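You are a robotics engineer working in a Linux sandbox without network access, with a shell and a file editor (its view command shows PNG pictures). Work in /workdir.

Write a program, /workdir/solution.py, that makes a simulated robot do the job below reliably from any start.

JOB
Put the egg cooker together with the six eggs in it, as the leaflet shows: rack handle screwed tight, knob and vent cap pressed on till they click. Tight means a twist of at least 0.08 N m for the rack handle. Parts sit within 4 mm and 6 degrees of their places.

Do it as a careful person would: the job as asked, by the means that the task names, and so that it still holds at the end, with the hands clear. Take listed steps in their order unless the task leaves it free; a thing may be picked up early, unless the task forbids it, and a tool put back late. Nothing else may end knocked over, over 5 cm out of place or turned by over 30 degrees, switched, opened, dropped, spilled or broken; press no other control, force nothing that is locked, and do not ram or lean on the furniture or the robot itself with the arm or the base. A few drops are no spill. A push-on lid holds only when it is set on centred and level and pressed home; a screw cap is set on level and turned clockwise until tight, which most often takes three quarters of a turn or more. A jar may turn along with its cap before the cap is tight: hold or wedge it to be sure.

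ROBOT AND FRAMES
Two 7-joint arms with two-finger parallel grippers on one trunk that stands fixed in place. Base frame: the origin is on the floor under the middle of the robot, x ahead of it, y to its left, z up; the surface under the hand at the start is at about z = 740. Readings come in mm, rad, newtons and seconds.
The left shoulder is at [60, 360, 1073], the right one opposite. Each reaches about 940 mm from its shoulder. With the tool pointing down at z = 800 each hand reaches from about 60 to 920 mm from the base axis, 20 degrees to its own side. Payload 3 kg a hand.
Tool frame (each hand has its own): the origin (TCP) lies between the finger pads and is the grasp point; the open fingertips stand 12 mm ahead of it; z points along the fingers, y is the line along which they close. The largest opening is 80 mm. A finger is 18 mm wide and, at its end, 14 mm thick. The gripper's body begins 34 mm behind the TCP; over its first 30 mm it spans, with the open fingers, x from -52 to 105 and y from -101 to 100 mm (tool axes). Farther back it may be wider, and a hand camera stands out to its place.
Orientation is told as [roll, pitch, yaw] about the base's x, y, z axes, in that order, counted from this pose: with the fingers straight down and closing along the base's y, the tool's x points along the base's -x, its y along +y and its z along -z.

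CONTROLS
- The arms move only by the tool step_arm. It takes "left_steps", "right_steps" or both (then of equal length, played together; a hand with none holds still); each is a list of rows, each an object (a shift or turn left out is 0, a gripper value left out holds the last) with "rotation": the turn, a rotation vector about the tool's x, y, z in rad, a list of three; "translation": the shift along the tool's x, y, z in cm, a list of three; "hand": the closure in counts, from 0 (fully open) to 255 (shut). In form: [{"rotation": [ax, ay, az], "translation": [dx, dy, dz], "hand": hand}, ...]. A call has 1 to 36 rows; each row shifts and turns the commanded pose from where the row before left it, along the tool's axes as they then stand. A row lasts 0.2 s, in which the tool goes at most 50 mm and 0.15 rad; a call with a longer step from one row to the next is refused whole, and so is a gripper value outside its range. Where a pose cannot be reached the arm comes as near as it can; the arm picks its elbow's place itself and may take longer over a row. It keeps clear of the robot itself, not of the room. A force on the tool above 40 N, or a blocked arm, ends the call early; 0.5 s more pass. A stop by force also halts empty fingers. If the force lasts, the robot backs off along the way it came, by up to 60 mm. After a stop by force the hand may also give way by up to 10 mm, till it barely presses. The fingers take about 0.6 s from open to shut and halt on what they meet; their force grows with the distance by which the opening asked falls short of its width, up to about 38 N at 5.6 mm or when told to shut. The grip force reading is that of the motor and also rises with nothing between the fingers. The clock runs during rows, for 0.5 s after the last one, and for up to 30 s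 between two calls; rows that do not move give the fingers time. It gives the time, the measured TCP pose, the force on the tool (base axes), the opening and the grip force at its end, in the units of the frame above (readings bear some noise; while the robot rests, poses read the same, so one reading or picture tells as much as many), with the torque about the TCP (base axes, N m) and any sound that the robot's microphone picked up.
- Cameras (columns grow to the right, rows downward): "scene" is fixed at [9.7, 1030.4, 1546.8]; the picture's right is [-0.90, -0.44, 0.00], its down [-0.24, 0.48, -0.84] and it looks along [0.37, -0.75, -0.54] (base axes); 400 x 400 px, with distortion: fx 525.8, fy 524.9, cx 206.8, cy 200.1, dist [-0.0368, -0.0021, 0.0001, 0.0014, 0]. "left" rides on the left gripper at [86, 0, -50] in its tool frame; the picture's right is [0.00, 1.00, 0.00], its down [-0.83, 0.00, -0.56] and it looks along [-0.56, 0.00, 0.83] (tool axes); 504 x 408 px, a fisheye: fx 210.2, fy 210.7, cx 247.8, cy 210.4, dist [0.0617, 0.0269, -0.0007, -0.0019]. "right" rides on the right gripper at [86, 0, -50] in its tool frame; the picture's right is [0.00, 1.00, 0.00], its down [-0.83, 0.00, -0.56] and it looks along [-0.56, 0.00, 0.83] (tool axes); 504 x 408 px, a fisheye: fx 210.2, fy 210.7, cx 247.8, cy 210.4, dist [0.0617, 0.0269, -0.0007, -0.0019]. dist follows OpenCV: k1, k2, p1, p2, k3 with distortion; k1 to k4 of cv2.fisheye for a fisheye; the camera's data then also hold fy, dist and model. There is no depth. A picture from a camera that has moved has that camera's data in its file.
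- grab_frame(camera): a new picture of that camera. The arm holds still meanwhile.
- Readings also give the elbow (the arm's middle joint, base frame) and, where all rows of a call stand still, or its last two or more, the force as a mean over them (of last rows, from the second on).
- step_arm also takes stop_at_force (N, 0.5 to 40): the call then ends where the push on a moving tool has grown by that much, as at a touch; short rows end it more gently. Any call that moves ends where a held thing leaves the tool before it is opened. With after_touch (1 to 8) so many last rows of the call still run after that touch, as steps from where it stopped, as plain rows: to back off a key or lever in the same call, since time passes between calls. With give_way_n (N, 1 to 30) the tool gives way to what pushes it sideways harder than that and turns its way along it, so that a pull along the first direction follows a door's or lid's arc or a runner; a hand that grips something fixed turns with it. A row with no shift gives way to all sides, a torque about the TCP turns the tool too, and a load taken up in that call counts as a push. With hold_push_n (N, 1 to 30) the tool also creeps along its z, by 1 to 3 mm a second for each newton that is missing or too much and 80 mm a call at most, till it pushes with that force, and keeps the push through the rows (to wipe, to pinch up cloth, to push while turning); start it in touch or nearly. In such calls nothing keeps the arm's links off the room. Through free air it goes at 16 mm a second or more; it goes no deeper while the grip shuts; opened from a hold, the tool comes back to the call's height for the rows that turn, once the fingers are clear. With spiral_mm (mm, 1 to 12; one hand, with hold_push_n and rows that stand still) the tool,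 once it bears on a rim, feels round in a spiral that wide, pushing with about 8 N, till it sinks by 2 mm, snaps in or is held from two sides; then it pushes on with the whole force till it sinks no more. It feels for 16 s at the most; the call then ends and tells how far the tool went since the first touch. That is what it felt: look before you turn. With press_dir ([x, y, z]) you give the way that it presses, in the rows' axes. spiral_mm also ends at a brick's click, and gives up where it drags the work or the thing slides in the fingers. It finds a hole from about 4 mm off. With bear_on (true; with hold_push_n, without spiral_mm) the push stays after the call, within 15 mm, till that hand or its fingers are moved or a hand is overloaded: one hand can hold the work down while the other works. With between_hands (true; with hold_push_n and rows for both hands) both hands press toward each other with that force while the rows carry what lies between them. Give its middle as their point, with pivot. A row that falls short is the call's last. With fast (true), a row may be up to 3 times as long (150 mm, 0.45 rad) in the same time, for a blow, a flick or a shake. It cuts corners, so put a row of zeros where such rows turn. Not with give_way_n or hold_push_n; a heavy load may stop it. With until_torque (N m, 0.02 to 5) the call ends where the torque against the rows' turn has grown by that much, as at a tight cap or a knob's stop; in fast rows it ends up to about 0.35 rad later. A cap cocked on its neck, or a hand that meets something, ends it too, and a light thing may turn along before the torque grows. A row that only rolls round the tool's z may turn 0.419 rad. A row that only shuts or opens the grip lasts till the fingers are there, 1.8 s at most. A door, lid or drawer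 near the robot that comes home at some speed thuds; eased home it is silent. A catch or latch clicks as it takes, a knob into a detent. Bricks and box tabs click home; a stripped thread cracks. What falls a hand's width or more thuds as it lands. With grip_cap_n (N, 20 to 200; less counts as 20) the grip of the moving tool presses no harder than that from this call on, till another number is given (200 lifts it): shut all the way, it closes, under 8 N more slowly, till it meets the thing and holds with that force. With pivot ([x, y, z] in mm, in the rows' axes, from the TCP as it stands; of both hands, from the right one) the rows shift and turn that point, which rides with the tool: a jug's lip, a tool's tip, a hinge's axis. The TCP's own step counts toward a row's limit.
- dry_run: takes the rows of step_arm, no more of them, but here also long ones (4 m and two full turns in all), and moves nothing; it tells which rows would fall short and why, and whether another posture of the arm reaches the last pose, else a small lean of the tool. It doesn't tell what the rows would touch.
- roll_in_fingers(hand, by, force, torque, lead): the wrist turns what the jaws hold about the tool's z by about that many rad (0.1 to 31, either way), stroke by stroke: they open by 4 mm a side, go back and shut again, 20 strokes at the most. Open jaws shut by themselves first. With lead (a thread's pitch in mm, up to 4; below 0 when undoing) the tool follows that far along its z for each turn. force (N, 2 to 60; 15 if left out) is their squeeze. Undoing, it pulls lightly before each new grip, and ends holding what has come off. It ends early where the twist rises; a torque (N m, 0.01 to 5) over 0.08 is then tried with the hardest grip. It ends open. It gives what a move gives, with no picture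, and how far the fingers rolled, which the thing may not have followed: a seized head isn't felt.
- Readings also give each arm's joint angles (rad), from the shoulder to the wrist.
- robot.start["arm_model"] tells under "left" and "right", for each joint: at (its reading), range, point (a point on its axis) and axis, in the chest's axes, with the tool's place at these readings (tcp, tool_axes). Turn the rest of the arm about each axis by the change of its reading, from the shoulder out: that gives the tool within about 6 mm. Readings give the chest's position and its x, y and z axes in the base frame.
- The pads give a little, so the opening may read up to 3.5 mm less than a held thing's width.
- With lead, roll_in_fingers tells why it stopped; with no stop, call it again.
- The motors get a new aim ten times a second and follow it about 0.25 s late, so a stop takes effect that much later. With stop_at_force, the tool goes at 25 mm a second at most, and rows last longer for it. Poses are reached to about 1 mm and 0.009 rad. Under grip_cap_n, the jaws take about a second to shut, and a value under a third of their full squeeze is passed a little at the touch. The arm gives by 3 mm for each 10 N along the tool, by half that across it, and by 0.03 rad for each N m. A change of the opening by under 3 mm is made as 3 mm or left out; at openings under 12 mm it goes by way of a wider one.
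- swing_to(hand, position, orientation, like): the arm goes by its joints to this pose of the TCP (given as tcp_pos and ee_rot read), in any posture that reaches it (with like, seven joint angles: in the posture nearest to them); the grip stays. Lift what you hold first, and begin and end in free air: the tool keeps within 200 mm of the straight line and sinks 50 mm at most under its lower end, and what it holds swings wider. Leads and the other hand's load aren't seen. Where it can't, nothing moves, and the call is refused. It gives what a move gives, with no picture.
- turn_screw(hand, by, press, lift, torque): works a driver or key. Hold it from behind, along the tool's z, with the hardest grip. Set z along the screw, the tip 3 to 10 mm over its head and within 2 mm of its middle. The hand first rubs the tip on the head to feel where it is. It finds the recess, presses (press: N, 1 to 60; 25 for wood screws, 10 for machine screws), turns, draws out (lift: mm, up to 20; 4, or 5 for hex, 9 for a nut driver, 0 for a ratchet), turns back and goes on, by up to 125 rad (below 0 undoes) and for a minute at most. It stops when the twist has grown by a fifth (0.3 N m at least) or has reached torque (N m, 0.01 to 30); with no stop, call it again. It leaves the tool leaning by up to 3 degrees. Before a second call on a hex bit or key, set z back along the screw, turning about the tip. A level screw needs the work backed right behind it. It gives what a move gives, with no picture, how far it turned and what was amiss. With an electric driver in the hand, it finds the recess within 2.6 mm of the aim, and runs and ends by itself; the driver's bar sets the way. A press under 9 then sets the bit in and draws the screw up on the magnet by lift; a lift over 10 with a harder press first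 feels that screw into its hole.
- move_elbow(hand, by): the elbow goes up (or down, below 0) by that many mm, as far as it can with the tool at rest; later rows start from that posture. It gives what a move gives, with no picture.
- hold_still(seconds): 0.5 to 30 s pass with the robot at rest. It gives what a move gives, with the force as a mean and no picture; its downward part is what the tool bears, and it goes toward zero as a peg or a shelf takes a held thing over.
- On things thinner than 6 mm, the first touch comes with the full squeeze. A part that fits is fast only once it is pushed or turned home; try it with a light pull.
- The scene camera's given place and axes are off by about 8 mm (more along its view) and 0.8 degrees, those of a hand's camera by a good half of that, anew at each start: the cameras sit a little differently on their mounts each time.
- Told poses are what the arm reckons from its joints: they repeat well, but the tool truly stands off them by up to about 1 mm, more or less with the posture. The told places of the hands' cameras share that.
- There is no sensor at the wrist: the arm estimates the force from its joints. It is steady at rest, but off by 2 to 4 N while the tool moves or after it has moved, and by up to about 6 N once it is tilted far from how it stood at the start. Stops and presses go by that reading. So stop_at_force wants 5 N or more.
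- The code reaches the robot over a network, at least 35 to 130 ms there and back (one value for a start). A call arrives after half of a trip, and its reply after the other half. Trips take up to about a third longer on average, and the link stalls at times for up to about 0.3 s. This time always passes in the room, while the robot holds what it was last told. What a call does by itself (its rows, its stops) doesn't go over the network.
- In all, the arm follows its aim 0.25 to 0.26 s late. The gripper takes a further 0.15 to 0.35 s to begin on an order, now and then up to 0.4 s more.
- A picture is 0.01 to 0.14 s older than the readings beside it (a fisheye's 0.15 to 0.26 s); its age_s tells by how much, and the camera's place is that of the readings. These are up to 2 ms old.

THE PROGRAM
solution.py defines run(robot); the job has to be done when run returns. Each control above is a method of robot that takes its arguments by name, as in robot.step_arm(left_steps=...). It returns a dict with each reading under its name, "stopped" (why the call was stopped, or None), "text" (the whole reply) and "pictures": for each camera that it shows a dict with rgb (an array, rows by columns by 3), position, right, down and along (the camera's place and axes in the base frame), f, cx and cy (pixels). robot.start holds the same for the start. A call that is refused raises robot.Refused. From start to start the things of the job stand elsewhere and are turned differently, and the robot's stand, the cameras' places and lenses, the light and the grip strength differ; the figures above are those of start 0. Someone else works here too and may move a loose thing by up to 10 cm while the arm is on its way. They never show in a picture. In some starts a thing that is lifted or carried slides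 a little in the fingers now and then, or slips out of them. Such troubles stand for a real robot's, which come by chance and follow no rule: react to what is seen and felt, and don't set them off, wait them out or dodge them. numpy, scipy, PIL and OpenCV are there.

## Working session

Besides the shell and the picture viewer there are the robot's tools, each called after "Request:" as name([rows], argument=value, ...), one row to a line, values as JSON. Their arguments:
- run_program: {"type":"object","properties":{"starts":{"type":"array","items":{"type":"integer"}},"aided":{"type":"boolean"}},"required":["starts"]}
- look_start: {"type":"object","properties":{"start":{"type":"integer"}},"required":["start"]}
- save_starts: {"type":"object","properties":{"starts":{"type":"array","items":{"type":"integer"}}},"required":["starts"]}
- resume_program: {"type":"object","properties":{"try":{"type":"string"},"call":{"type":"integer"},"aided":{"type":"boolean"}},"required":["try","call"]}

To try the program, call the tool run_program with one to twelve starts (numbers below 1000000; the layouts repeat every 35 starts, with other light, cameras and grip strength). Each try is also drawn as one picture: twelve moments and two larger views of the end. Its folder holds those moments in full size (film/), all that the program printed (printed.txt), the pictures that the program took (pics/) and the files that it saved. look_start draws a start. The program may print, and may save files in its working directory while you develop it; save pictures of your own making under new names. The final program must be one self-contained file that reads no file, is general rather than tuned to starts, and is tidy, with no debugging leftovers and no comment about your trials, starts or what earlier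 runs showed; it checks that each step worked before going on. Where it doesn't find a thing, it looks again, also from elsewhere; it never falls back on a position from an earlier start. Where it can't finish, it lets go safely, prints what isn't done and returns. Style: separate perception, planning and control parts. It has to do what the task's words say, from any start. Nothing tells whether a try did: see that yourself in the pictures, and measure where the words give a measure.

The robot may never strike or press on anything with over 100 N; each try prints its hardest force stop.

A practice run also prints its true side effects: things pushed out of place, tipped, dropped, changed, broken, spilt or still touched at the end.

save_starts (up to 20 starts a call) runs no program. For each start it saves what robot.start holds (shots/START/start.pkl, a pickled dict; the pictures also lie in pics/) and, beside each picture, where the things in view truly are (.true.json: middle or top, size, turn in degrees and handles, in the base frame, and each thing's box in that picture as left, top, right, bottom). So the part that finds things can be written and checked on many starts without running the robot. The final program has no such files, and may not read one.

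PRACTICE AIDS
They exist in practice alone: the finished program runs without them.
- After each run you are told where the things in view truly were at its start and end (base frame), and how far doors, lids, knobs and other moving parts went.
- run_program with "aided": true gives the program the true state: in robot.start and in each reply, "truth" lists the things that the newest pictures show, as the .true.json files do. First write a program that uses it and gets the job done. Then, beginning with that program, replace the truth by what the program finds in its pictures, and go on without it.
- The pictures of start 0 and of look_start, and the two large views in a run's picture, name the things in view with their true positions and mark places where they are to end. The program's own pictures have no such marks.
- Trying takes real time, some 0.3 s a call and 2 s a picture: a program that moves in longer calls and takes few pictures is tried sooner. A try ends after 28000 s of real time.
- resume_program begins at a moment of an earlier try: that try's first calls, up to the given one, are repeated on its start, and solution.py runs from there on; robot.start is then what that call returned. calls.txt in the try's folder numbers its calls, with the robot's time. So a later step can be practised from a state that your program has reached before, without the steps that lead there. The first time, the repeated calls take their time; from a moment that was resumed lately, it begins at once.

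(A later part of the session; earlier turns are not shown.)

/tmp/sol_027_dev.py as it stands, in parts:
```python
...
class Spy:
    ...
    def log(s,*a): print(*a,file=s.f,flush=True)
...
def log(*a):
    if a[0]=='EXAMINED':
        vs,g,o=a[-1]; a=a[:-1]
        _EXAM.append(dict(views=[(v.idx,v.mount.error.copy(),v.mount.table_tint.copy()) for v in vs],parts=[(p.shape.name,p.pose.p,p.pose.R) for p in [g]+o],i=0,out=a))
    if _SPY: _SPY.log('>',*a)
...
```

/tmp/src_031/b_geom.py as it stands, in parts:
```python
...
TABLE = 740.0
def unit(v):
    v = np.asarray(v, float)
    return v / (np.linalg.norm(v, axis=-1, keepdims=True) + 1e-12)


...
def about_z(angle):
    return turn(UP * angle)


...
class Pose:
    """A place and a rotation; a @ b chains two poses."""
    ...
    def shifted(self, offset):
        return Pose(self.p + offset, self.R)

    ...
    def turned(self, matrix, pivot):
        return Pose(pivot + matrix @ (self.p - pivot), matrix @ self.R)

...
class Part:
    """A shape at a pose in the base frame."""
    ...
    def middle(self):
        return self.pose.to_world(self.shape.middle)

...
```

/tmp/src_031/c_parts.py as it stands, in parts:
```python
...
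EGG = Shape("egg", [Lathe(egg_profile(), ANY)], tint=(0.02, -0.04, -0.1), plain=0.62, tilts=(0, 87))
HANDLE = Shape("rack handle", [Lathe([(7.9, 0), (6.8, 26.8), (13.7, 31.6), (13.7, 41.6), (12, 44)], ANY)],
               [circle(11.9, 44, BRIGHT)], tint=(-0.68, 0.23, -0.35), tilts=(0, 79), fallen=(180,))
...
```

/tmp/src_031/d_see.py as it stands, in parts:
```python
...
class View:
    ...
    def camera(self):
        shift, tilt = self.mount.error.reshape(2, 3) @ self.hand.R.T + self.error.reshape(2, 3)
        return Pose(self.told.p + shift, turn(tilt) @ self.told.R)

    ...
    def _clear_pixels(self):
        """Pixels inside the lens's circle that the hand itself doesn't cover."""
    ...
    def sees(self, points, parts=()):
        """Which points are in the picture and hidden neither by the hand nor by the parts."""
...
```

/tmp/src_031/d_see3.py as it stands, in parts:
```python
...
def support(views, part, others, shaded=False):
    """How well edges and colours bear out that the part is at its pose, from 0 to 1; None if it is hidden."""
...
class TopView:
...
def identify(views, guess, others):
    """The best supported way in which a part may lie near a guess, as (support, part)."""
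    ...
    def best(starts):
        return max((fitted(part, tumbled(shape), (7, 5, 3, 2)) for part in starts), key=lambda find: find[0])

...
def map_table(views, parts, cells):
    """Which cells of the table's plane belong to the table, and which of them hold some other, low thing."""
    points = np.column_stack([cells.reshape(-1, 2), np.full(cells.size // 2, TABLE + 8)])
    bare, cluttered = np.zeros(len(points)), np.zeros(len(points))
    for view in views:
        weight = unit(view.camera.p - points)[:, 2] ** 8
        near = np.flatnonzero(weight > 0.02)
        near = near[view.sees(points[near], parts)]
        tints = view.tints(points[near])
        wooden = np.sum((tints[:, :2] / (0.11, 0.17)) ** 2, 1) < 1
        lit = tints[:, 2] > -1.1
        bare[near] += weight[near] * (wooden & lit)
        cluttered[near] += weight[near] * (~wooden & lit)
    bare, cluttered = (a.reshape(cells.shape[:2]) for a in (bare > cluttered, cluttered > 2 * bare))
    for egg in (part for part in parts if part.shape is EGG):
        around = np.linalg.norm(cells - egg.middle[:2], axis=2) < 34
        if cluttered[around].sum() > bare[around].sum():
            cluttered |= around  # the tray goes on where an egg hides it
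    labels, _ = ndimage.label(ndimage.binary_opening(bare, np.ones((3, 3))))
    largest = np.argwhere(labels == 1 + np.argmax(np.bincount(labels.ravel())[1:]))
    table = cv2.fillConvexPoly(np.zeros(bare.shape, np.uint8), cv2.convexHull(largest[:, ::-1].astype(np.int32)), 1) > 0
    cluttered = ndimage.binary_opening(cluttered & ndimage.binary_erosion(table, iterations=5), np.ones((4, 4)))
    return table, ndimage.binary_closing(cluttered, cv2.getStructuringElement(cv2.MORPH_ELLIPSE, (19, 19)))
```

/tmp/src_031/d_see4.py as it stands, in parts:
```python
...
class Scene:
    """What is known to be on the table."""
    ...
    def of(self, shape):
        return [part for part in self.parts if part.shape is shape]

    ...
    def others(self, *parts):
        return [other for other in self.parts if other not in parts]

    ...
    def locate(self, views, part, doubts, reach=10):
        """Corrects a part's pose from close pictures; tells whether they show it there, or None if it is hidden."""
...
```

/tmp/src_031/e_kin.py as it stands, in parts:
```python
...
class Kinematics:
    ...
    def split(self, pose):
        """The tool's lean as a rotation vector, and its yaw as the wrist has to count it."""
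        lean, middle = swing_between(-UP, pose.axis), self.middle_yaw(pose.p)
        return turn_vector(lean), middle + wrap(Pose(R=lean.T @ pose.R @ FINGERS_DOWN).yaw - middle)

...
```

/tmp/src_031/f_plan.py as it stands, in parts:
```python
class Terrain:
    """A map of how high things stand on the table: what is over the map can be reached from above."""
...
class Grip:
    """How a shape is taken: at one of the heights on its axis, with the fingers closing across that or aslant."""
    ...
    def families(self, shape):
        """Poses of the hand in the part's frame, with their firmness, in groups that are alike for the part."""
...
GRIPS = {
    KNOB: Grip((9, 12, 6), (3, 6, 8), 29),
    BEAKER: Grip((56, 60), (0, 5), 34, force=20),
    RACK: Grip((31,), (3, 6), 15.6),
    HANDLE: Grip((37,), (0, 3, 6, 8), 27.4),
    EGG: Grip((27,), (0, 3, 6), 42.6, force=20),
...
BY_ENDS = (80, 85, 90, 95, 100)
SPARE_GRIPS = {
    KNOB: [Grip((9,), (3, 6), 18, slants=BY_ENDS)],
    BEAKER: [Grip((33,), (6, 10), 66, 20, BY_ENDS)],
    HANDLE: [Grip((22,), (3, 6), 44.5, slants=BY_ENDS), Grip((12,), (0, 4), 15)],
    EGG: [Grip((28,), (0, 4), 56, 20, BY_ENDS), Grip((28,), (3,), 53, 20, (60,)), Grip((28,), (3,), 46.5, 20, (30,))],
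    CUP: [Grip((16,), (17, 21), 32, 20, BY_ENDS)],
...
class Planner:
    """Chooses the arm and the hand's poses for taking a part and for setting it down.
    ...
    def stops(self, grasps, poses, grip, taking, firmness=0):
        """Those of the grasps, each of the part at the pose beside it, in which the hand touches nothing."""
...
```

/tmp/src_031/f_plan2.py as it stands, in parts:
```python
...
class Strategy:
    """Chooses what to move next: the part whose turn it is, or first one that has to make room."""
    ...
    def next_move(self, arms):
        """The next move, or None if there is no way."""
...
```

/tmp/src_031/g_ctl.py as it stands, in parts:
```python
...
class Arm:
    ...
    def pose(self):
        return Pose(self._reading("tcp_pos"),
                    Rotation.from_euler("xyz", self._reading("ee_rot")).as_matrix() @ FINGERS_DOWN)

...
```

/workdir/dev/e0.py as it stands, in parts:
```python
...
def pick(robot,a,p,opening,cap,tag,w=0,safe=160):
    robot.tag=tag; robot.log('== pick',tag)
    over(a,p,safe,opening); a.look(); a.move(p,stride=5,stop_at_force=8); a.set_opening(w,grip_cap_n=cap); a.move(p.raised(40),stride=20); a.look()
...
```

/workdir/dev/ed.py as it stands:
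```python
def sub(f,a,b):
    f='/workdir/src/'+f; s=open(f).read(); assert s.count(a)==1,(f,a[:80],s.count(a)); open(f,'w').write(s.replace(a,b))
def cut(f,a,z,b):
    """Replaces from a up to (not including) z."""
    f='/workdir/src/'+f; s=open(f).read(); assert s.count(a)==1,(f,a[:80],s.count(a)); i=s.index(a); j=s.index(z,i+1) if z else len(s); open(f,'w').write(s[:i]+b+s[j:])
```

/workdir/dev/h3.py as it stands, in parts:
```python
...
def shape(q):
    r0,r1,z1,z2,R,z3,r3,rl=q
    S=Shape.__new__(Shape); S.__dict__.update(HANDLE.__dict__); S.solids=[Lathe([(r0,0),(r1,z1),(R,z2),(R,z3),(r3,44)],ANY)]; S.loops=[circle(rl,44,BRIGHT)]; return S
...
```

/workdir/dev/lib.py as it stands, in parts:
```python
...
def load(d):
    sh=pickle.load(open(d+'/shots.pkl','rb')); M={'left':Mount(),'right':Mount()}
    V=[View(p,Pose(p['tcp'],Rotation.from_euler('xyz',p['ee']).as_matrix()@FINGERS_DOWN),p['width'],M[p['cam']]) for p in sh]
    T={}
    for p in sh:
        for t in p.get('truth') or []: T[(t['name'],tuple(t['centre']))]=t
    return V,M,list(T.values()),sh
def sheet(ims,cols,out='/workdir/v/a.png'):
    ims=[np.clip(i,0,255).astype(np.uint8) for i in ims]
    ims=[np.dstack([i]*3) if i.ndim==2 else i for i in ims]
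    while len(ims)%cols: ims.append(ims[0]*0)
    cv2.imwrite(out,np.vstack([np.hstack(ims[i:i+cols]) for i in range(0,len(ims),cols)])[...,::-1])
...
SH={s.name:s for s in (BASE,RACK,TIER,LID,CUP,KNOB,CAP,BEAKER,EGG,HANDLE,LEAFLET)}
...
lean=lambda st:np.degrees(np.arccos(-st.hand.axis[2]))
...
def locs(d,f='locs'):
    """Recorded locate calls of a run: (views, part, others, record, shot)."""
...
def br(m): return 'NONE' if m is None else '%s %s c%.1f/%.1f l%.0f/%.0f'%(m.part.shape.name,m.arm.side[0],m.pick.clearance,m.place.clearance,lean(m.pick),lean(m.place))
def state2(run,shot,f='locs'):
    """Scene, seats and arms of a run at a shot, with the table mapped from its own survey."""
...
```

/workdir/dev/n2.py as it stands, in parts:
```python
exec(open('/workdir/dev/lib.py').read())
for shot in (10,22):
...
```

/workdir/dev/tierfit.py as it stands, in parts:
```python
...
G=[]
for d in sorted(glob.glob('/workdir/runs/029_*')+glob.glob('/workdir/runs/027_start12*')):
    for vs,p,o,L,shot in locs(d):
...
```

```bash
cd /workdir && python3 - <<'E'
import glob,re,collections
rows=[]
for f in sorted(glob.glob('runs/02[4-9]_*/log.txt')+glob.glob('runs/03*/log.txt')):
    s=int(f.split('start')[1].split('/')[0]); seen=[]
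    for l in open(f):
        if l.startswith('> plan'): break
        m=re.match(r'> find egg ([\d.]+) \[([^\]]*)\] ([\d.]+)',l)
        if m: seen.append((float(m[1]),[float(x) for x in m[2].split()],float(m[3])))
    for sc,p,t in seen: rows.append((s%35,s,sc,p,t))
low=[r for r in rows if r[2]<0.7 or r[4]>0.1]
print(len(rows),len(low))
by=collections.defaultdict(list)
for L,s,sc,p,t in low: by[(L,round(p[0]/25),round(p[1]/25))].append('%.2f%s'%(sc,'L' if t>0.1 else ''))
for k in sorted(by): print(k[0],k[1]*25,k[2]*25,' '.join(by[k]))
E
grep -n "DEV" src/*.py | cut -c1-200
```

```text
372 56
0 325 -225 0.68 0.68 0.69
0 500 -375 0.56 0.58
0 500 -350 0.64
0 525 -300 0.66 0.65
0 525 -275 0.69
1 250 -275 0.68
1 350 -300 0.68 0.64
2 775 -175 0.43 0.43
6 500 -175 0.66 0.66 0.62
6 550 -150 0.53 0.55 0.53 0.59
8 575 -100 0.58
8 600 -250 0.67
9 650 -250 0.69
10 650 -75 0.67 0.61
10 775 -300 0.53 0.50
11 425 -300 0.62
12 675 -75 0.47 0.59
14 375 -250 0.67
14 375 -225 0.62
14 750 -175 0.51 0.44
14 775 -275 0.60 0.43
15 400 -475 0.67 0.63
17 500 -125 0.55 0.61
18 425 -100 0.67 0.69
19 475 -425 0.54 0.53 0.62
21 300 -125 0.60 0.64 0.68
23 350 -300 0.65
23 675 75 0.58 0.58 0.65
26 625 -525 0.60
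27 425 -450 0.63L
27 425 -225 0.69
src/d_see3.py:305:        log('  ENDS', [round(pointedness(views, egg, others)) for egg in ends], part.pose.axis.round(2))  #DEV
src/d_see4.py:61:        log('leaflet', [(round(s, 2), p.middle.round()) for s, p in finds[:2]])  #DEV
src/d_see4.py:70:                log('find', shape.name, round(score, 2), part.middle.round(1), round(part.pose.tilt, 2))  #DEV
src/d_see4.py:89:        log('guesses', shape.name, [(round(s, 2), p.middle.round(), round(np.degrees(p.pose.tilt))) for s, p in best_finds(finds, self.parts)[:4]])  #DEV
src/d_see4.py:103:        log('  locate', part.shape.name, round(score, 2), (pose.to_world(part.shape.middle) - part.middle).round(1), np.degrees(turn_vector(pose.R @ part.pose.R.T)).round(1))  #DEV
src/d_see4.py:115:        log('  OTHERWISE', part.shape.name, round(score, 2), round(better, 2), round(np.degrees(found.pose.tilt)))  #DEV
src/d_see4.py:131:        was = Part(part.shape, part.pose)  #DEV
src/d_see4.py:133:        log('  held', part.shape.name, np.round([f[0] for f in finds[1:]], 2), ((part.middle - was.middle) @ axes).round(1), (np.degrees(turn_vector(part.pose.R @ was.pose.R.T)) @ ax
src/d_see4.py:142:        log('  lean', round(score, 2), round(np.degrees(turn_vector(swing_between(UP, pose.axis)) @ toward), 1))  #DEV
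src/h_job.py:111:        log('EXAMINED', guess.shape.name, round(score, 2), guess.middle.round(), part.middle.round(1), round(np.degrees(part.pose.tilt)), (views, guess, others))  #DEV
src/h_job.py:307:            log('  replanned', place and place.clearance)  #DEV
src/h_job.py:348:        log('  threaded', round(first, 1), (arm.pose.p - hand.p).round(1))  #DEV
src/h_job.py:358:            log('  touch', round(height, 1))  #DEV
src/h_job.py:362:                log('  pressed', clicked, (arm.pose.p - hand.p).round(1))  #DEV
src/h_job.py:374:        log('SEATED', seat.shape.name, seen, seat.goal.to_local(part.middle).round(1) - part.shape.middle, round(np.degrees((seat.goal.inverse() @ part.pose).tilt), 1), 'q3', self.arm
src/h_job.py:398:        log('LEAN', round(np.degrees(np.linalg.norm(lean)), 1))  #DEV
src/h_job.py:430:        log('  roll', rolled, tight, arm.pose.p, arm.reply.get('heard'))  #DEV
src/h_job.py:460:        log('plan', move.part.shape.name, 'seat' if move.seat else 'SHIFT', move.arm.side, round(move.merit, 1), [(s.clearance, s.hand.p.round(), round(np.degrees(np.arccos(np.clip(-s
src/h_job.py:507:                log('TROUBLE', trouble)  #DEV
```

```bash
cd /workdir && cat > dev/n3.py <<'E'
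exec(open('/workdir/dev/lib.py').read())
def raw(views, parts, cells):
    points = np.column_stack([cells.reshape(-1, 2), np.full(cells.size // 2, TABLE + 8)])
    bare, cluttered = np.zeros(len(points)), np.zeros(len(points))
    for view in views:
        weight = unit(view.camera.p - points)[:, 2] ** 8
        near = np.flatnonzero(weight > 0.02)
        near = near[view.sees(points[near], parts)]
        tints = view.tints(points[near])
        wooden = np.sum((tints[:, :2] / (0.11, 0.17)) ** 2, 1) < 1
        lit = tints[:, 2] > -1.1
        bare[near] += weight[near] * (wooden & lit)
        cluttered[near] += weight[near] * (~wooden & lit)
    return bare.reshape(cells.shape[:2]),cluttered.reshape(cells.shape[:2])
cells=np.dstack(np.mgrid[0:800:2,0:1000:2])*1.5+Terrain.CORNER
out={}
for d in sorted(glob.glob('/workdir/runs/032_*')+glob.glob('/workdir/runs/030_*')+glob.glob('/workdir/runs/029_*')):
    run=d.split('/')[-1].replace('start',''); sc,seats,arms=state2(run,10)
    b,c=raw(sc.V,sc.first,cells); out[run]=(b.astype(np.float32),c.astype(np.float32),sc.table[::2,::2],sc.clutter[::2,::2],[(p.shape.name,p.pose.p,p.pose.R) for p in sc.first])
pickle.dump(out,open('/tmp/raw.pkl','wb'))
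E
time OMP_NUM_THREADS=1 python3 dev/n3.py
cat > dev/n4.py <<'E'
exec(open('/workdir/dev/lib.py').read())
R=pickle.load(open('/tmp/raw.pkl','rb')); ims=[]
for run,(b,c,t,cl,P) in R.items():
    P=[Part(SH[n],Pose(p,r)) for n,p,r in P]; h=Terrain(P).heights[::2,::2]>TABLE
    im=np.zeros(b.shape+(3,)); im[...,0]=200*b/(b+c+0.02); im[...,1]=130*b/(b+c+0.02); im[...,2]=255*c/(b+c+0.02)
    im[h]=110; e=cl&~ndimage.binary_erosion(cl); im[e]=(255,255,255)
    eg=np.median([p.middle for p in P if p.shape is EGG],0); i,j=((eg[:2]-Terrain.CORNER)/3).astype(int); j=max(j,115)
    im=cv2.resize(im[i-45:i+65,j-115:j+45][::-1,::-1],None,fx=1.7,fy=1.7,interpolation=cv2.INTER_NEAREST); im=np.ascontiguousarray(im.astype(np.uint8)); cv2.putText(im,run,(3,12),0,0.4,(0,255,0),1); ims.append(im)
sheet(ims[1:],5)
E
OMP_NUM_THREADS=1 python3 dev/n4.py
```

```text
real	1m47.196s
user	1m41.083s
sys	0m3.691s
```

View /workdir/v/a.png

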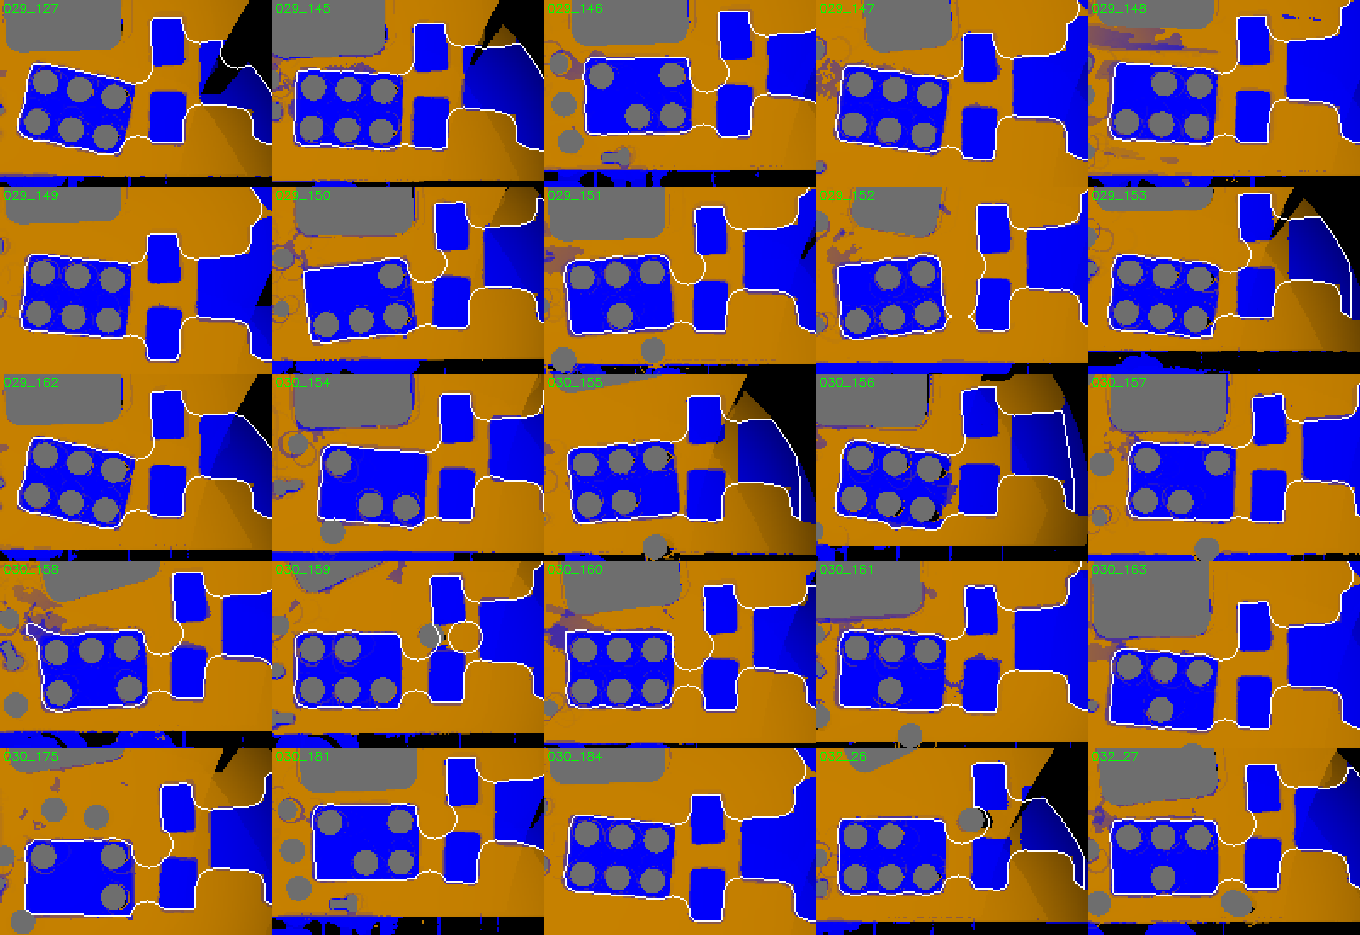

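```bash
cd /workdir && cat > dev/n5.py <<'E'
exec(open('/workdir/dev/lib.py').read())
for shot in (10,22):
    sc,seats,arms=state2('032_27',shot)
    h=sc.of(HANDLE)[0]
    pl=Planner(h,sc.others(h),sc.clutter); pp=pl._passes_part
    pl._passes_part=lambda c,p,m: pp(c,p,0)
    for name,grip,wide in [('0',Grip((37,),(0,3,6,8),27.4),31.4),('0',Grip((37,),(0,3,6,8),27.4),32.4),('15',Grip((37,),(0,3,6,8),29,slants=(15,)),33),('15',Grip((37,),(0,3,6,8),29,slants=(15,)),34),('15',Grip((37,),(0,3,6,8),29,slants=(15,)),38),('30',Grip((37,),(0,3,6,8),29,slants=(30,)),34),('30',Grip((37,),(0,3,6,8),29,slants=(30,)),38),
          ('ends',Grip((22,),(3,6),44.5,slants=BY_ENDS),48.5),('ends',Grip((22,),(3,6),44.5,slants=BY_ENDS),49.5),('stem',Grip((12,20),(0,4),15),20)]:
        grip.wide=wide
        st=[s for f,g in grip.families(HANDLE) for s in pl.stops(g,itertools.repeat(h.pose),grip,True,f)]
        o=[]
        for a in arms:
            v,b=pl.best(a.kinematics,st); o.append(b and (round(v,1),b.clearance,round(lean(b)),b.hand.R[:,1].round(2)))
        print(shot,name,wide,len(st),sorted({s.clearance for s in st}),o)
E
OMP_NUM_THREADS=1 python3 dev/n5.py
```

```text
10 0 31.4 23 [np.float64(1.5)] [(np.float64(5.4), np.float64(1.5), 1, array([ 0.9 , -0.43,  0.  ])), (np.float64(5.7), np.float64(1.5), 1, array([-0.9 ,  0.43,  0.  ]))]
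10 0 32.4 6 [np.float64(1.5)] [(np.float64(5.4), np.float64(1.5), 1, array([ 0.9 , -0.43,  0.  ])), (np.float64(5.7), np.float64(1.5), 1, array([-0.9 ,  0.43,  0.  ]))]
10 15 33 40 [np.float64(1.5), np.float64(3.0)] [(np.float64(3.4), np.float64(3.0), 3, array([ 0.76, -0.65,  0.05])), (np.float64(3.9), np.float64(3.0), 3, array([-0.76,  0.65, -0.05]))]
10 15 34 40 [np.float64(1.5), np.float64(3.0)] [(np.float64(3.4), np.float64(3.0), 3, array([ 0.76, -0.65,  0.05])), (np.float64(3.9), np.float64(3.0), 3, array([-0.76,  0.65, -0.05]))]
10 15 38 10 [np.float64(1.5)] [(np.float64(1.2), np.float64(1.5), 3, array([ 0.76, -0.65,  0.05])), (np.float64(1.7), np.float64(1.5), 3, array([-0.76,  0.65, -0.05]))]
10 30 34 65 [np.float64(1.5), np.float64(3.0), np.float64(4.5), np.float64(6.0)] [(np.float64(5.5), np.float64(6.0), 16, array([ 0.55, -0.84, -0.05])), (np.float64(6.0), np.float64(6.0), 5, array([-0.57,  0.82, -0.1 ]))]
10 30 38 60 [np.float64(1.5), np.float64(3.0), np.float64(4.5), np.float64(6.0)] [(np.float64(5.4), np.float64(6.0), 5, array([-0.57,  0.82, -0.1 ])), (np.float64(6.0), np.float64(6.0), 5, array([-0.57,  0.82, -0.1 ]))]
10 ends 48.5 0 [] [None, None]
10 ends 49.5 4 [np.float64(1.5)] [(np.float64(1.4), np.float64(1.5), 10, array([ 0.4 ,  0.91, -0.02])), (np.float64(1.1), np.float64(1.5), 10, array([ 0.4 ,  0.91, -0.02]))]
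10 stem 20 0 [] [None, None]
22 0 31.4 0 [] [None, None]
22 0 32.4 0 [] [None, None]
22 15 33 6 [np.float64(1.5), np.float64(3.0)] [(np.float64(1.2), np.float64(3.0), 39, array([ 0.76, -0.65,  0.05])), None]
22 15 34 6 [np.float64(1.5), np.float64(3.0)] [(np.float64(1.2), np.float64(3.0), 39, array([ 0.76, -0.65,  0.05])), None]
22 15 38 4 [np.float64(1.5)] [(np.float64(-1.0), np.float64(1.5), 39, array([ 0.76, -0.65,  0.05])), None]
22 30 34 28 [np.float64(1.5), np.float64(3.0), np.float64(4.5), np.float64(6.0)] [(np.float64(4.5), np.float64(6.0), 21, array([ 0.57, -0.82,  0.1 ])), (np.float64(5.2), np.float64(6.0), 21, array([-0.57,  0.82, -0.1 ]))]
22 30 38 26 [np.float64(1.5), np.float64(3.0), np.float64(4.5), np.float64(6.0)] [(np.float64(4.2), np.float64(6.0), 26, array([ 0.55, -0.84, -0.05])), (np.float64(4.4), np.float64(4.5), 16, array([-0.55,  0.84,  0.05]))]
22 ends 48.5 0 [] [None, None]
22 ends 49.5 3 [np.float64(1.5)] [(np.float64(1.4), np.float64(1.5), 10, array([ 0.4 ,  0.91, -0.02])), (np.float64(1.1), np.float64(1.5), 10, array([ 0.4 ,  0.91, -0.02]))]
22 stem 20 0 [] [None, None]
```

```bash
cd /workdir && cat > dev/n5.py <<'E'
exec(open('/workdir/dev/lib.py').read())
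rng=np.random.default_rng(0)
for shot in (10,22):
    sc,seats,arms=state2('032_27',shot)
    h=sc.of(HANDLE)[0]; p0=h.pose
    for k in range(4):
        h.pose=p0.turned(about_z(rng.normal()*0.04*(k>0)),h.middle).shifted([1.0*k,0,0])
        pl=Planner(h,sc.others(h),sc.clutter); row=[]
        for sl in (20,30,40,50):
            grip=Grip((37,),(0,3,6,8),29,slants=(sl,))
            st=[s for f,g in grip.families(HANDLE) for s in pl.stops(g,itertools.repeat(h.pose),grip,True,f)]
            o=[pl.best(a.kinematics,st)[1] for a in arms]
            row.append((sl,[b and (float(b.clearance),round(lean(b))) for b in o]))
        print(shot,k,row)
E
OMP_NUM_THREADS=1 python3 dev/n5.py
```

```text
10 0 [(20, [(1.5, 4), (1.5, 4)]), (30, [(6.0, 16), (6.0, 16)]), (40, [(9.0, 11), (9.0, 11)]), (50, [(12.0, 48), (12.0, 48)])]
10 1 [(20, [(1.5, 17), None]), (30, [(4.5, 5), (4.5, 5)]), (40, [(9.0, 12), (6.0, 5)]), (50, [(12.0, 48), (12.0, 48)])]
10 2 [(20, [None, None]), (30, [(3.0, 6), (3.0, 6)]), (40, [(6.0, 11), (6.0, 11)]), (50, [(12.0, 48), (12.0, 48)])]
10 3 [(20, [None, None]), (30, [(3.0, 6), (3.0, 6)]), (40, [(6.0, 11), (6.0, 11)]), (50, [(12.0, 48), (12.0, 48)])]
22 0 [(20, [(1.5, 30), None]), (30, [(4.5, 16), (4.5, 16)]), (40, [(9.0, 12), (9.0, 20)]), (50, [(12.0, 48), (12.0, 48)])]
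22 1 [(20, [None, None]), (30, [(3.0, 16), (3.0, 16)]), (40, [(9.0, 20), (9.0, 20)]), (50, [(12.0, 48), (12.0, 48)])]
22 2 [(20, [None, None]), (30, [(1.5, 26), None]), (40, [(6.0, 25), (6.0, 20)]), (50, [(12.0, 48), (12.0, 48)])]
22 3 [(20, [None, None]), (30, [(1.5, 26), None]), (40, [(6.0, 20), (6.0, 20)]), (50, [(12.0, 48), (12.0, 48)])]
```

```bash
cd /workdir && python3 - <<'E'
exec(open('/workdir/dev/ed.py').read())
import inspect
print(open('/workdir/dev/ed.py').read())
E
grep -n "Grip((12,)" src/*.py; grep -n "def map_table" src/*.py
```

```text
def sub(f,a,b):
    f='/workdir/src/'+f; s=open(f).read(); assert s.count(a)==1,(f,a[:80],s.count(a)); open(f,'w').write(s.replace(a,b))
def cut(f,a,z,b):
    """Replaces from a up to (not including) z."""
    f='/workdir/src/'+f; s=open(f).read(); assert s.count(a)==1,(f,a[:80],s.count(a)); i=s.index(a); j=s.index(z,i+1) if z else len(s); open(f,'w').write(s[:i]+b+s[j:])

src/f_plan.py:101:    HANDLE: [Grip((22,), (3, 6), 44.5, slants=BY_ENDS), Grip((12,), (0, 4), 15)],
src/d_see3.py:309:def map_table(views, parts, cells):
```

```bash
cd /workdir && python3 - <<'E'
exec(open('/workdir/dev/ed.py').read())
sub('f_plan.py',"Grip((12,), (0, 4), 15)],","Grip((12,), (0, 4), 15),\n             Grip((37,), (3, 6, 8), 29, slants=(20, 40))],")
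cut('d_see3.py',"    largest = np.argwhere(labels",None,'''    bare = labels == 1 + np.argmax(np.bincount(labels.ravel())[1:])
    outline = cv2.convexHull(np.argwhere(bare)[:, ::-1].astype(np.int32))
    table = cv2.fillConvexPoly(np.zeros(bare.shape, np.uint8), outline, 1) > 0
    cluttered = ndimage.binary_opening(cluttered & ndimage.binary_erosion(table, iterations=5), np.ones((4, 4)))
    return table, ndimage.binary_closing(cluttered, cv2.getStructuringElement(cv2.MORPH_ELLIPSE, (19, 19))) & ~bare
''')
E
git diff --stat 2>/dev/null | tail -1; diff /tmp/src_031/d_see3.py src/d_see3.py
cat > dev/n6.py <<'E'
exec(open('/workdir/dev/lib.py').read())
ex=pickle.load(open('/workdir/runs/032_start26/exam.pkl','rb')); shot=ex[0]['views'][-1][0]
sc,seats,arms=state2('032_26',shot,'exam'); egg=sc.parts[0]; print(egg.middle,egg.pose.axis)
first=[p if not(p.shape is EGG and p.middle[1]<-500) else egg for p in sc.first]
cells=np.dstack(np.mgrid[0:800:2,0:1000:2])*1.5+Terrain.CORNER
sc.table,sc.clutter=(np.kron(m,np.ones((2,2),bool)) for m in map_table(sc.V,first,cells))
egg.pose=egg.pose.shifted(np.array([617,-526,761.3])-egg.middle); p0=egg.pose
T=Terrain(sc.parts); h=((T.heights-TABLE).clip(0,150)*1.2+70)*(T.heights>TABLE)
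im=np.dstack([h+60*sc.table*(h==0),h+40*sc.table*(h==0),h]); im[sc.clutter]=im[sc.clutter]*0.5+(0,0,140)
sheet([cv2.resize(im[260:480,50:350][::-1,::-1],None,fx=3,fy=3,interpolation=0)],1)
rng=np.random.default_rng(0)
for k in range(5):
    egg.pose=p0.shifted([*(rng.normal(size=2)*1.5*(k>0)),0]); pl=Planner(egg,sc.others(egg),sc.clutter)
    for grip in [GRIPS[EGG],*SPARE_GRIPS[EGG]]:
        st=[s for f,g in grip.families(EGG) for s in pl.stops(g,itertools.repeat(egg.pose),grip,True,f)]
        o=[pl.best(a.kinematics,st)[1] for a in arms]
        print(k,grip.slants[0],[b and (float(b.clearance),round(lean(b)),b.hand.R[:,1].round(2),b.hand.p.round()) for b in o[1:]])
    m=Strategy(sc,seats).next_move(arms); print('  next',br(m),m and m.seat,m and m.pick.grip and m.pick.grip.slants,m and m.place.part_pose.p)
E
OMP_NUM_THREADS=1 python3 dev/n6.py
```

```text
328,329c328,330
<     largest = np.argwhere(labels == 1 + np.argmax(np.bincount(labels.ravel())[1:]))
<     table = cv2.fillConvexPoly(np.zeros(bare.shape, np.uint8), cv2.convexHull(largest[:, ::-1].astype(np.int32)), 1) > 0
---
>     bare = labels == 1 + np.argmax(np.bincount(labels.ravel())[1:])
>     outline = cv2.convexHull(np.argwhere(bare)[:, ::-1].astype(np.int32))
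>     table = cv2.fillConvexPoly(np.zeros(bare.shape, np.uint8), outline, 1) > 0
331c332
<     return table, ndimage.binary_closing(cluttered, cv2.getStructuringElement(cv2.MORPH_ELLIPSE, (19, 19)))
---
>     return table, ndimage.binary_closing(cluttered, cv2.getStructuringElement(cv2.MORPH_ELLIPSE, (19, 19))) & ~bare
[ 617.1  -523.35  760.55] [ 0.05 -0.99  0.11]
0 0 [None]
0 80 [None]
0 60 [(1.5, 18, array([ 0.45,  0.87, -0.18]), array([ 618., -526.,  764.]))]
0 30 [None]
  next egg r c1.5/12.0 l18/19 None (60,) [ 654.9  -426.63  759.75]
1 0 [None]
1 80 [None]
1 60 [None]
1 30 [None]
  next egg r c18.0/4.5 l4/80 <__main__.Seat object at 0x7f2ae9659710> (0,) [584.88 -40.87 784.96]
2 0 [None]
2 80 [None]
2 60 [(1.5, 12, array([ 0.45,  0.87, -0.18]), array([ 617., -525.,  764.]))]
2 30 [None]
  next egg r c1.5/18.0 l12/10 None (60,) [ 654.9  -426.63  759.75]
3 0 [None]
3 80 [None]
3 60 [None]
3 30 [None]
  next egg r c18.0/4.5 l4/80 <__main__.Seat object at 0x7f2ae9659710> (0,) [584.88 -40.87 784.96]
4 0 [None]
4 80 [(1.5, 12, array([-0.05,  0.99, -0.11]), array([ 615., -528.,  765.]))]
4 60 [(1.5, 12, array([ 0.45,  0.87, -0.18]), array([ 616., -528.,  764.]))]
4 30 [None]
  next egg r c1.5/18.0 l12/11 None (80, 85, 90, 95, 100) [ 668.61 -422.21  759.75]
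```

View /workdir/v/a.png

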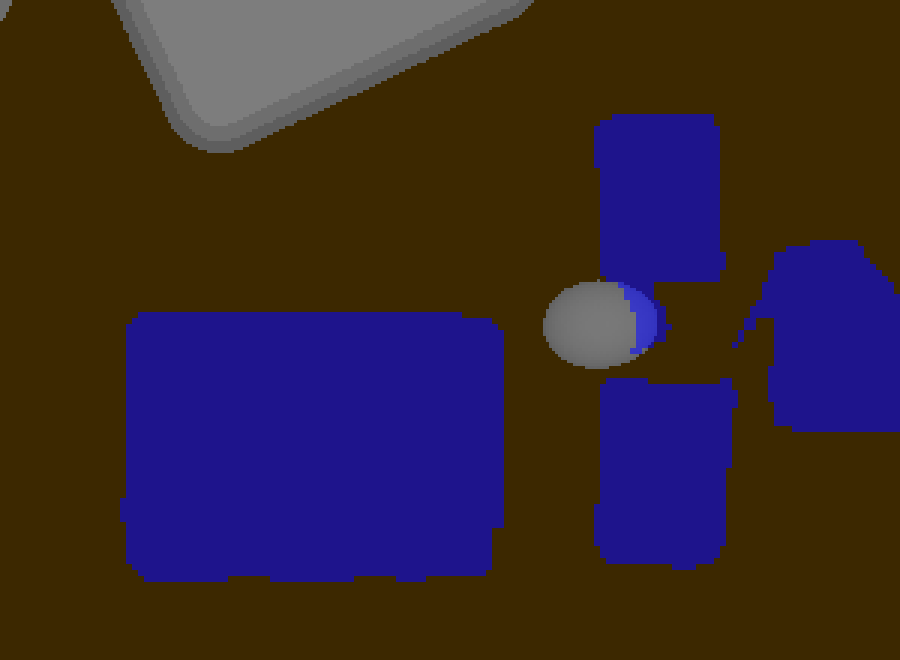

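```bash
cd /workdir && grep -n -A32 "plan egg seat right 25.6" runs/032_start26/log.txt | cut -c1-170; grep -A9 "plan egg seat right 19.3" runs/032_start26/log.txt | cut -c1-170
cat > dev/n7.py <<'E'
exec(open('/workdir/dev/lib.py').read())
d='/workdir/runs/032_start26'
ex=pickle.load(open(d+'/exam.pkl','rb')); idx=[v[0] for v in ex[0]['views']]; shot=idx[-1]; print(idx)
sc,seats,arms=state2('032_26',shot,'exam'); egg=sc.parts[0]
V,M,T,sh=load(d)
for v in V: v.mount=sc.V[0].mount if v.mount is M['left'] else sc.V[-1].mount
first=[p if not(p.shape is EGG and p.middle[1]<-500) else egg for p in sc.first]
cells=np.dstack(np.mgrid[0:800:2,0:1000:2])*1.5+Terrain.CORNER; ims=[]
for extra in ([idx[0]-2,idx[0]-1],idx):
    for i in extra: V[i].clear=V[i]._clear_pixels()
    sc.table,sc.clutter=(np.kron(m,np.ones((2,2),bool)) for m in map_table(sc.V+[V[i] for i in extra],first,cells))
    T=Terrain(sc.parts); h=((T.heights-TABLE).clip(0,150)*1.2+70)*(T.heights>TABLE)
    im=np.dstack([h+60*sc.table*(h==0),h+40*sc.table*(h==0),h]); im[sc.clutter]=im[sc.clutter]*0.5+(0,0,140)
    ims.append(cv2.resize(im[260:480,50:350][::-1,::-1],None,fx=2,fy=2,interpolation=0))
    p0=egg.pose.shifted(np.array([617,-526,761.3])-egg.middle); rng=np.random.default_rng(0); e2=Part(EGG,p0)
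    for k in range(5):
        e2.pose=p0.shifted([*(rng.normal(size=2)*1.5*(k>0)),0]); pl=Planner(e2,sc.others(egg),sc.clutter); row=[]
        for grip in [GRIPS[EGG],*SPARE_GRIPS[EGG],Grip((28,),(3,),55,20,(70,)),Grip((28,),(3,),50,20,(45,))]:
            st=[s for f,g in grip.families(EGG) for s in pl.stops(g,itertools.repeat(e2.pose),grip,True,f)]
            b=pl.best(list(arms)[1].kinematics,st)[1]; row.append((grip.slants[0],b and (float(b.clearance),round(lean(b)))))
        print(k,row)
sheet(ims,2)
E
OMP_NUM_THREADS=1 python3 dev/n7.py; python3 - <<'E'
import json,glob
seen={}
for f in glob.glob('/workdir/shots/*/pics/*.true.json'):
    j=json.load(open(f)); j=j if isinstance(j,list) else j.get('things',j)
    for t in j: seen.setdefault(t['name'],(t.get('size'),t.get('foot_top_z')))
for k,v in seen.items(): print(k,v)
E
```

```text
284:> plan egg seat right 25.6 [(18.0, array([ 619., -524.,  773.]), 10, -19), (9.0, array([586., -41., 818.]), 10, -53)]
285-#176 step r 36  t452.0 [618.9, -522.9, 818.5] [0.2, -10.2, -19.5] F [-0.6, -1.4, -0.3] w 53.2 g 0.1  
286-#177 shot 46 right 
287->   locate egg 0.43 [-4.7  0.5  0.2] [ 0.  0. -0.]
288-#178 step r 2  t453.2 [614.1, -524.1, 814.7] [0.2, -9.7, -18.9] F [0.1, -0.6, 0.9] w 53.2 g 0.1  
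289-#179 step r 10 {'stop_at_force': 8} t455.8 [614.5, -523.0, 773.7] [-0.3, -10.2, -19.4] F [0.2, -1.1, 3.8] w 53.8 g 0.5  
290-#180 step r 1 {'grip_cap_n': 20} t457.0 [614.5, -522.9, 772.9] [-0.2, -10.2, -19.4] F [0.3, -1.8, 1.9] w 52.5 g 17.8  
291-#181 step r 1  t458.6 [614.5, -522.9, 772.9] [-0.2, -10.2, -19.4] F [0.1, -1.9, 1.6] w 60.5 g 0.1  
292-#182 step r 5  t460.2 [614.1, -522.7, 792.2] [-0.2, -10.1, -19.4] F [0.3, -1.7, -1.4] w 60.5 g 0.2  
293-#183 step r 3  t461.4 [614.1, -522.8, 817.4] [-0.2, -10.1, -19.4] F [-0.2, -1.5, -0.7] w 60.5 g 0.1  
294-> TROUBLE the fingers missed the egg
295-#184 step r 12  t464.4 [612.8, -523.1, 1019.3] [-0.2, -10.2, -19.4] F [-1.3, -0.4, -0.4] w 60.5 g 0.0  
296-#185 step r 7  t466.6 [614.6, -523.3, 952.1] [0.0, 5.7, -62.4] F [-0.2, -1.1, 0.1] w 79.5 g 0.1  
297-#186 shot 47 right 
298-#187 step r 13  t469.9 [615.1, -522.2, 952.4] [0.2, 5.5, 29.6] F [-0.9, -0.4, -0.3] w 79.5 g 0.0  
299-#188 shot 48 right 
300->   locate rack 0.64 [-1.8 -0.1  0. ] [-0.  -0.  -0.5]
301->   locate base 0.68 [-0.6 -0.4  0. ] [ 0.   0.  -0.3]
302->   locate rack 0.62 [0.8 0.3 0. ] [0.  0.  0.8]
303->   locate egg 0.46 [-0.7  0.5  0. ] [0. 0. 0.]
304-> plan egg seat right 18.4 [(1.5, array([ 614., -523.,  773.]), 0, -19), (6.0, array([585., -42., 818.]), 0, 67)]
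305-#189 step r 10  t474.1 [614.6, -524.3, 817.6] [-0.1, 0.1, -19.1] F [-1.0, -0.9, 0.2] w 52.8 g 0.0  
306-#190 shot 49 right 
307->   locate egg 0.3 [ 0.8 -1.9  0. ] [0. 0. 0.]
308-> TROUBLE the egg isn't where it was
309-#191 step r 12  t477.2 [613.9, -523.3, 1020.1] [-0.1, 0.0, -19.1] F [-0.4, 0.1, -1.0] w 52.8 g 0.1  
310-#192 step r 7  t479.4 [615.2, -524.5, 951.9] [0.1, 5.8, -62.5] F [-0.4, -1.0, 1.4] w 79.8 g 0.0  
311-#193 shot 50 right 
312-#194 step r 13  t482.8 [615.5, -524.3, 951.6] [0.0, 5.7, 29.4] F [-1.5, -0.5, -0.8] w 79.8 g 0.1  
313-#195 shot 51 right 
314->   locate rack 0.64 [-0.2  0.8  0. ] [0. 0. 0.]
315->   locate base 0.65 [-0.1  0.7  0. ] [ 0.  0. -0.]
316->   locate rack 0.64 [ 0.2 -0.6  0. ] [-0. -0.  0.]
> plan egg seat right 19.3 [(18.0, array([ 617., -523.,  766.]), 4, 93), (4.5, array([581., -36., 813.]), 80, 127)]
#204 step r 10  t508.5 [616.9, -522.9, 804.2] [-0.5, -3.8, 93.1] F [-1.6, -1.2, 0.5] w 52.8 g 0.1  
#205 shot 56 right 
>   locate egg 0.79 [-0.2  0.2  0. ] [ 0. -0.  1.]
#206 step r 2  t509.6 [616.9, -522.9, 801.0] [0.1, -3.5, 93.5] F [-1.1, -0.2, 0.4] w 52.8 g 0.0  
#207 step r 8 {'stop_at_force': 8} t511.9 [616.9, -523.4, 768.5] [0.2, -3.5, 94.0] F [-0.9, -0.6, 0.7] w 52.8 g 0.0 stopped in row 8 (right hand): touch 
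#208 step r 2 {'stop_at_force': 8} t513.0 [617.1, -522.9, 768.3] [0.3, -3.4, 94.0] F [-2.0, -2.5, 4.5] w 53.0 g 1.0  
#209 step r 1 {'grip_cap_n': 20} t514.4 [617.0, -523.4, 768.4] [0.1, -3.7, 94.0] F [-2.1, -1.5, 4.9] w 40.8 g 17.7  
#210 step r 4  t515.8 [616.1, -522.8, 781.3] [-0.1, -3.9, 94.0] F [0.2, 0.1, -2.6] w 40.5 g 17.6  
#211 step r 33  t523.2 [578.2, -26.4, 834.2] [1.0, 80.2, 127.7] F [0.1, -1.6, -0.2] w 40.5 g 17.1  
[52, 53, 54, 55]
0 [(0, None), (80, (3.0, 1)), (60, (3.0, 9)), (30, None), (70, (6.0, 1)), (45, None)]
1 [(0, None), (80, (3.0, 1)), (60, (4.5, 9)), (30, None), (70, (9.0, 1)), (45, (1.5, 17))]
2 [(0, None), (80, (3.0, 1)), (60, (3.0, 18)), (30, None), (70, (6.0, 1)), (45, None)]
3 [(0, None), (80, (3.0, 20)), (60, (4.5, 9)), (30, None), (70, (9.0, 1)), (45, (1.5, 17))]
4 [(0, None), (80, (6.0, 10)), (60, (3.0, 18)), (30, None), (70, (6.0, 1)), (45, None)]
0 [(0, None), (80, (1.5, 1)), (60, None), (30, None), (70, (1.5, 12)), (45, None)]
1 [(0, None), (80, (1.5, 1)), (60, None), (30, None), (70, None), (45, None)]
2 [(0, None), (80, (1.5, 6)), (60, None), (30, None), (70, None), (45, None)]
3 [(0, None), (80, (1.5, 1)), (60, None), (30, None), (70, None), (45, None)]
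4 [(0, None), (80, (3.0, 1)), (60, None), (30, None), (70, (1.5, 12)), (45, None)]
egg cooker base ([208.0, 219.0, 56.0], [740.0, 796.0])
egg rack ([184.0, 130.0, 51.0], [740.0, 791.0])
fresh egg ([43.0, 43.0, 56.0], [744.0, 800.0])
upper tier ([204.0, 150.0, 118.0], [740.0, 858.0])
poaching cup ([57.0, 57.0, 32.0], [740.0, 772.0])
cooker lid ([204.0, 150.0, 77.0], [740.0, 817.0])
water beaker ([34.0, 32.0, 66.0], [740.0, 806.0])
rack handle ([28.0, 28.0, 44.0], [734.0, 770.0])
```

View /workdir/v/a.png

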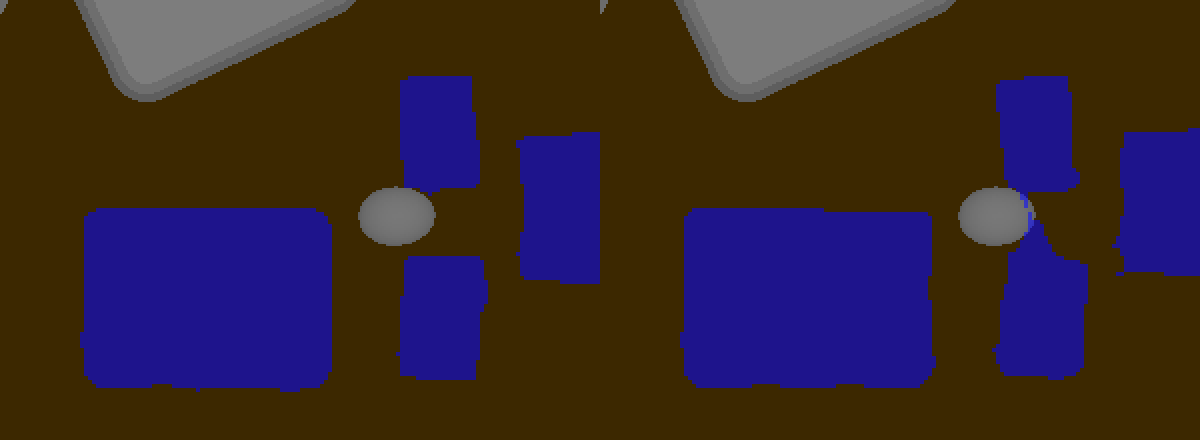

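```bash
cd /workdir && python3 - <<'E'
exec(open('/workdir/dev/ed.py').read())
sub('f_plan.py',"    EGG: [Grip((28,), (0, 4), 56, 20, BY_ENDS), Grip((28,), (3,), 53, 20, (60,)), Grip((28,), (3,), 46.5, 20, (30,))],",
"    EGG: [Grip((28,), (0, 4), 56, 20, BY_ENDS), Grip((28,), (3,), 54, 20, (60, 70)),\n          Grip((28,), (3,), 46.5, 20, (30,))],")
E
cat > dev/n8.py <<'E'
exec(open('/workdir/dev/lib.py').read())
n=0
for d in sys.argv[1:]:
    row=[]
    for vs,p,o,L,sh in locs(d):
        if p.shape is EGG and len(vs)==1 and 'reach' not in L['k'] and len(L['a'])==1 and p.middle[2]<790:
            sc=Scene(); sc.parts=[p]+o; ok=sc.locate(vs,p,L['a'][0]); s=support(vs,p,o,shaded=True) or 0; n+=1
            if s<0.62:
                b,f=identify(vs,p,o); row.append('%d:%s %.2f->%.2f t%d%s'%(L['views'][0][0],ok,s,b,np.degrees(f.pose.tilt),' !!' if b>max(0.62,s+0.1) and abs(f.pose.tilt-p.pose.tilt)>0.2 else ''))
    print(d[-12:],row,flush=True)
print(n)
E
(OMP_NUM_THREADS=1 python3 dev/n8.py runs/032_* runs/029_* > /tmp/a.txt &  OMP_NUM_THREADS=1 python3 dev/n8.py runs/030_* runs/027_* > /tmp/b.txt; wait); grep -v '\[\]' /tmp/a.txt /tmp/b.txt
```

```text
/tmp/a.txt:/032_start26 ['46:True 0.43->0.75 t86 !!', '49:False 0.31->0.68 t85 !!']
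/tmp/a.txt:029_start111 ['33:True 0.61->0.65 t0', '49:True 0.58->0.64 t89']
/tmp/a.txt:029_start145 ['38:True 0.60->0.71 t84 !!']
/tmp/a.txt:029_start147 ['40:True 0.60->0.83 t6', '48:True 0.58->0.78 t83 !!']
/tmp/a.txt:029_start149 ['52:True 0.60->0.63 t88']
/tmp/a.txt:029_start152 ['38:True 0.59->0.88 t6']
/tmp/a.txt:86
/tmp/b.txt:030_start154 ['37:False 0.22->0.78 t96 !!']
/tmp/b.txt:030_start155 ['34:True 0.55->0.64 t10']
/tmp/b.txt:030_start156 ['48:True 0.55->0.81 t0']
/tmp/b.txt:030_start159 ['55:False 0.22->0.65 t73 !!']
/tmp/b.txt:030_start160 ['26:True 0.62->0.68 t9', '38:True 0.60->0.88 t7']
/tmp/b.txt:030_start184 ['33:True 0.53->0.56 t67', '53:True 0.60->0.65 t6']
/tmp/b.txt:027_start113 ['49:True 0.61->0.63 t88']
/tmp/b.txt:027_start124 ['33:True 0.60->0.83 t76 !!', '53:False 0.19->0.74 t86 !!']
/tmp/b.txt:151
```

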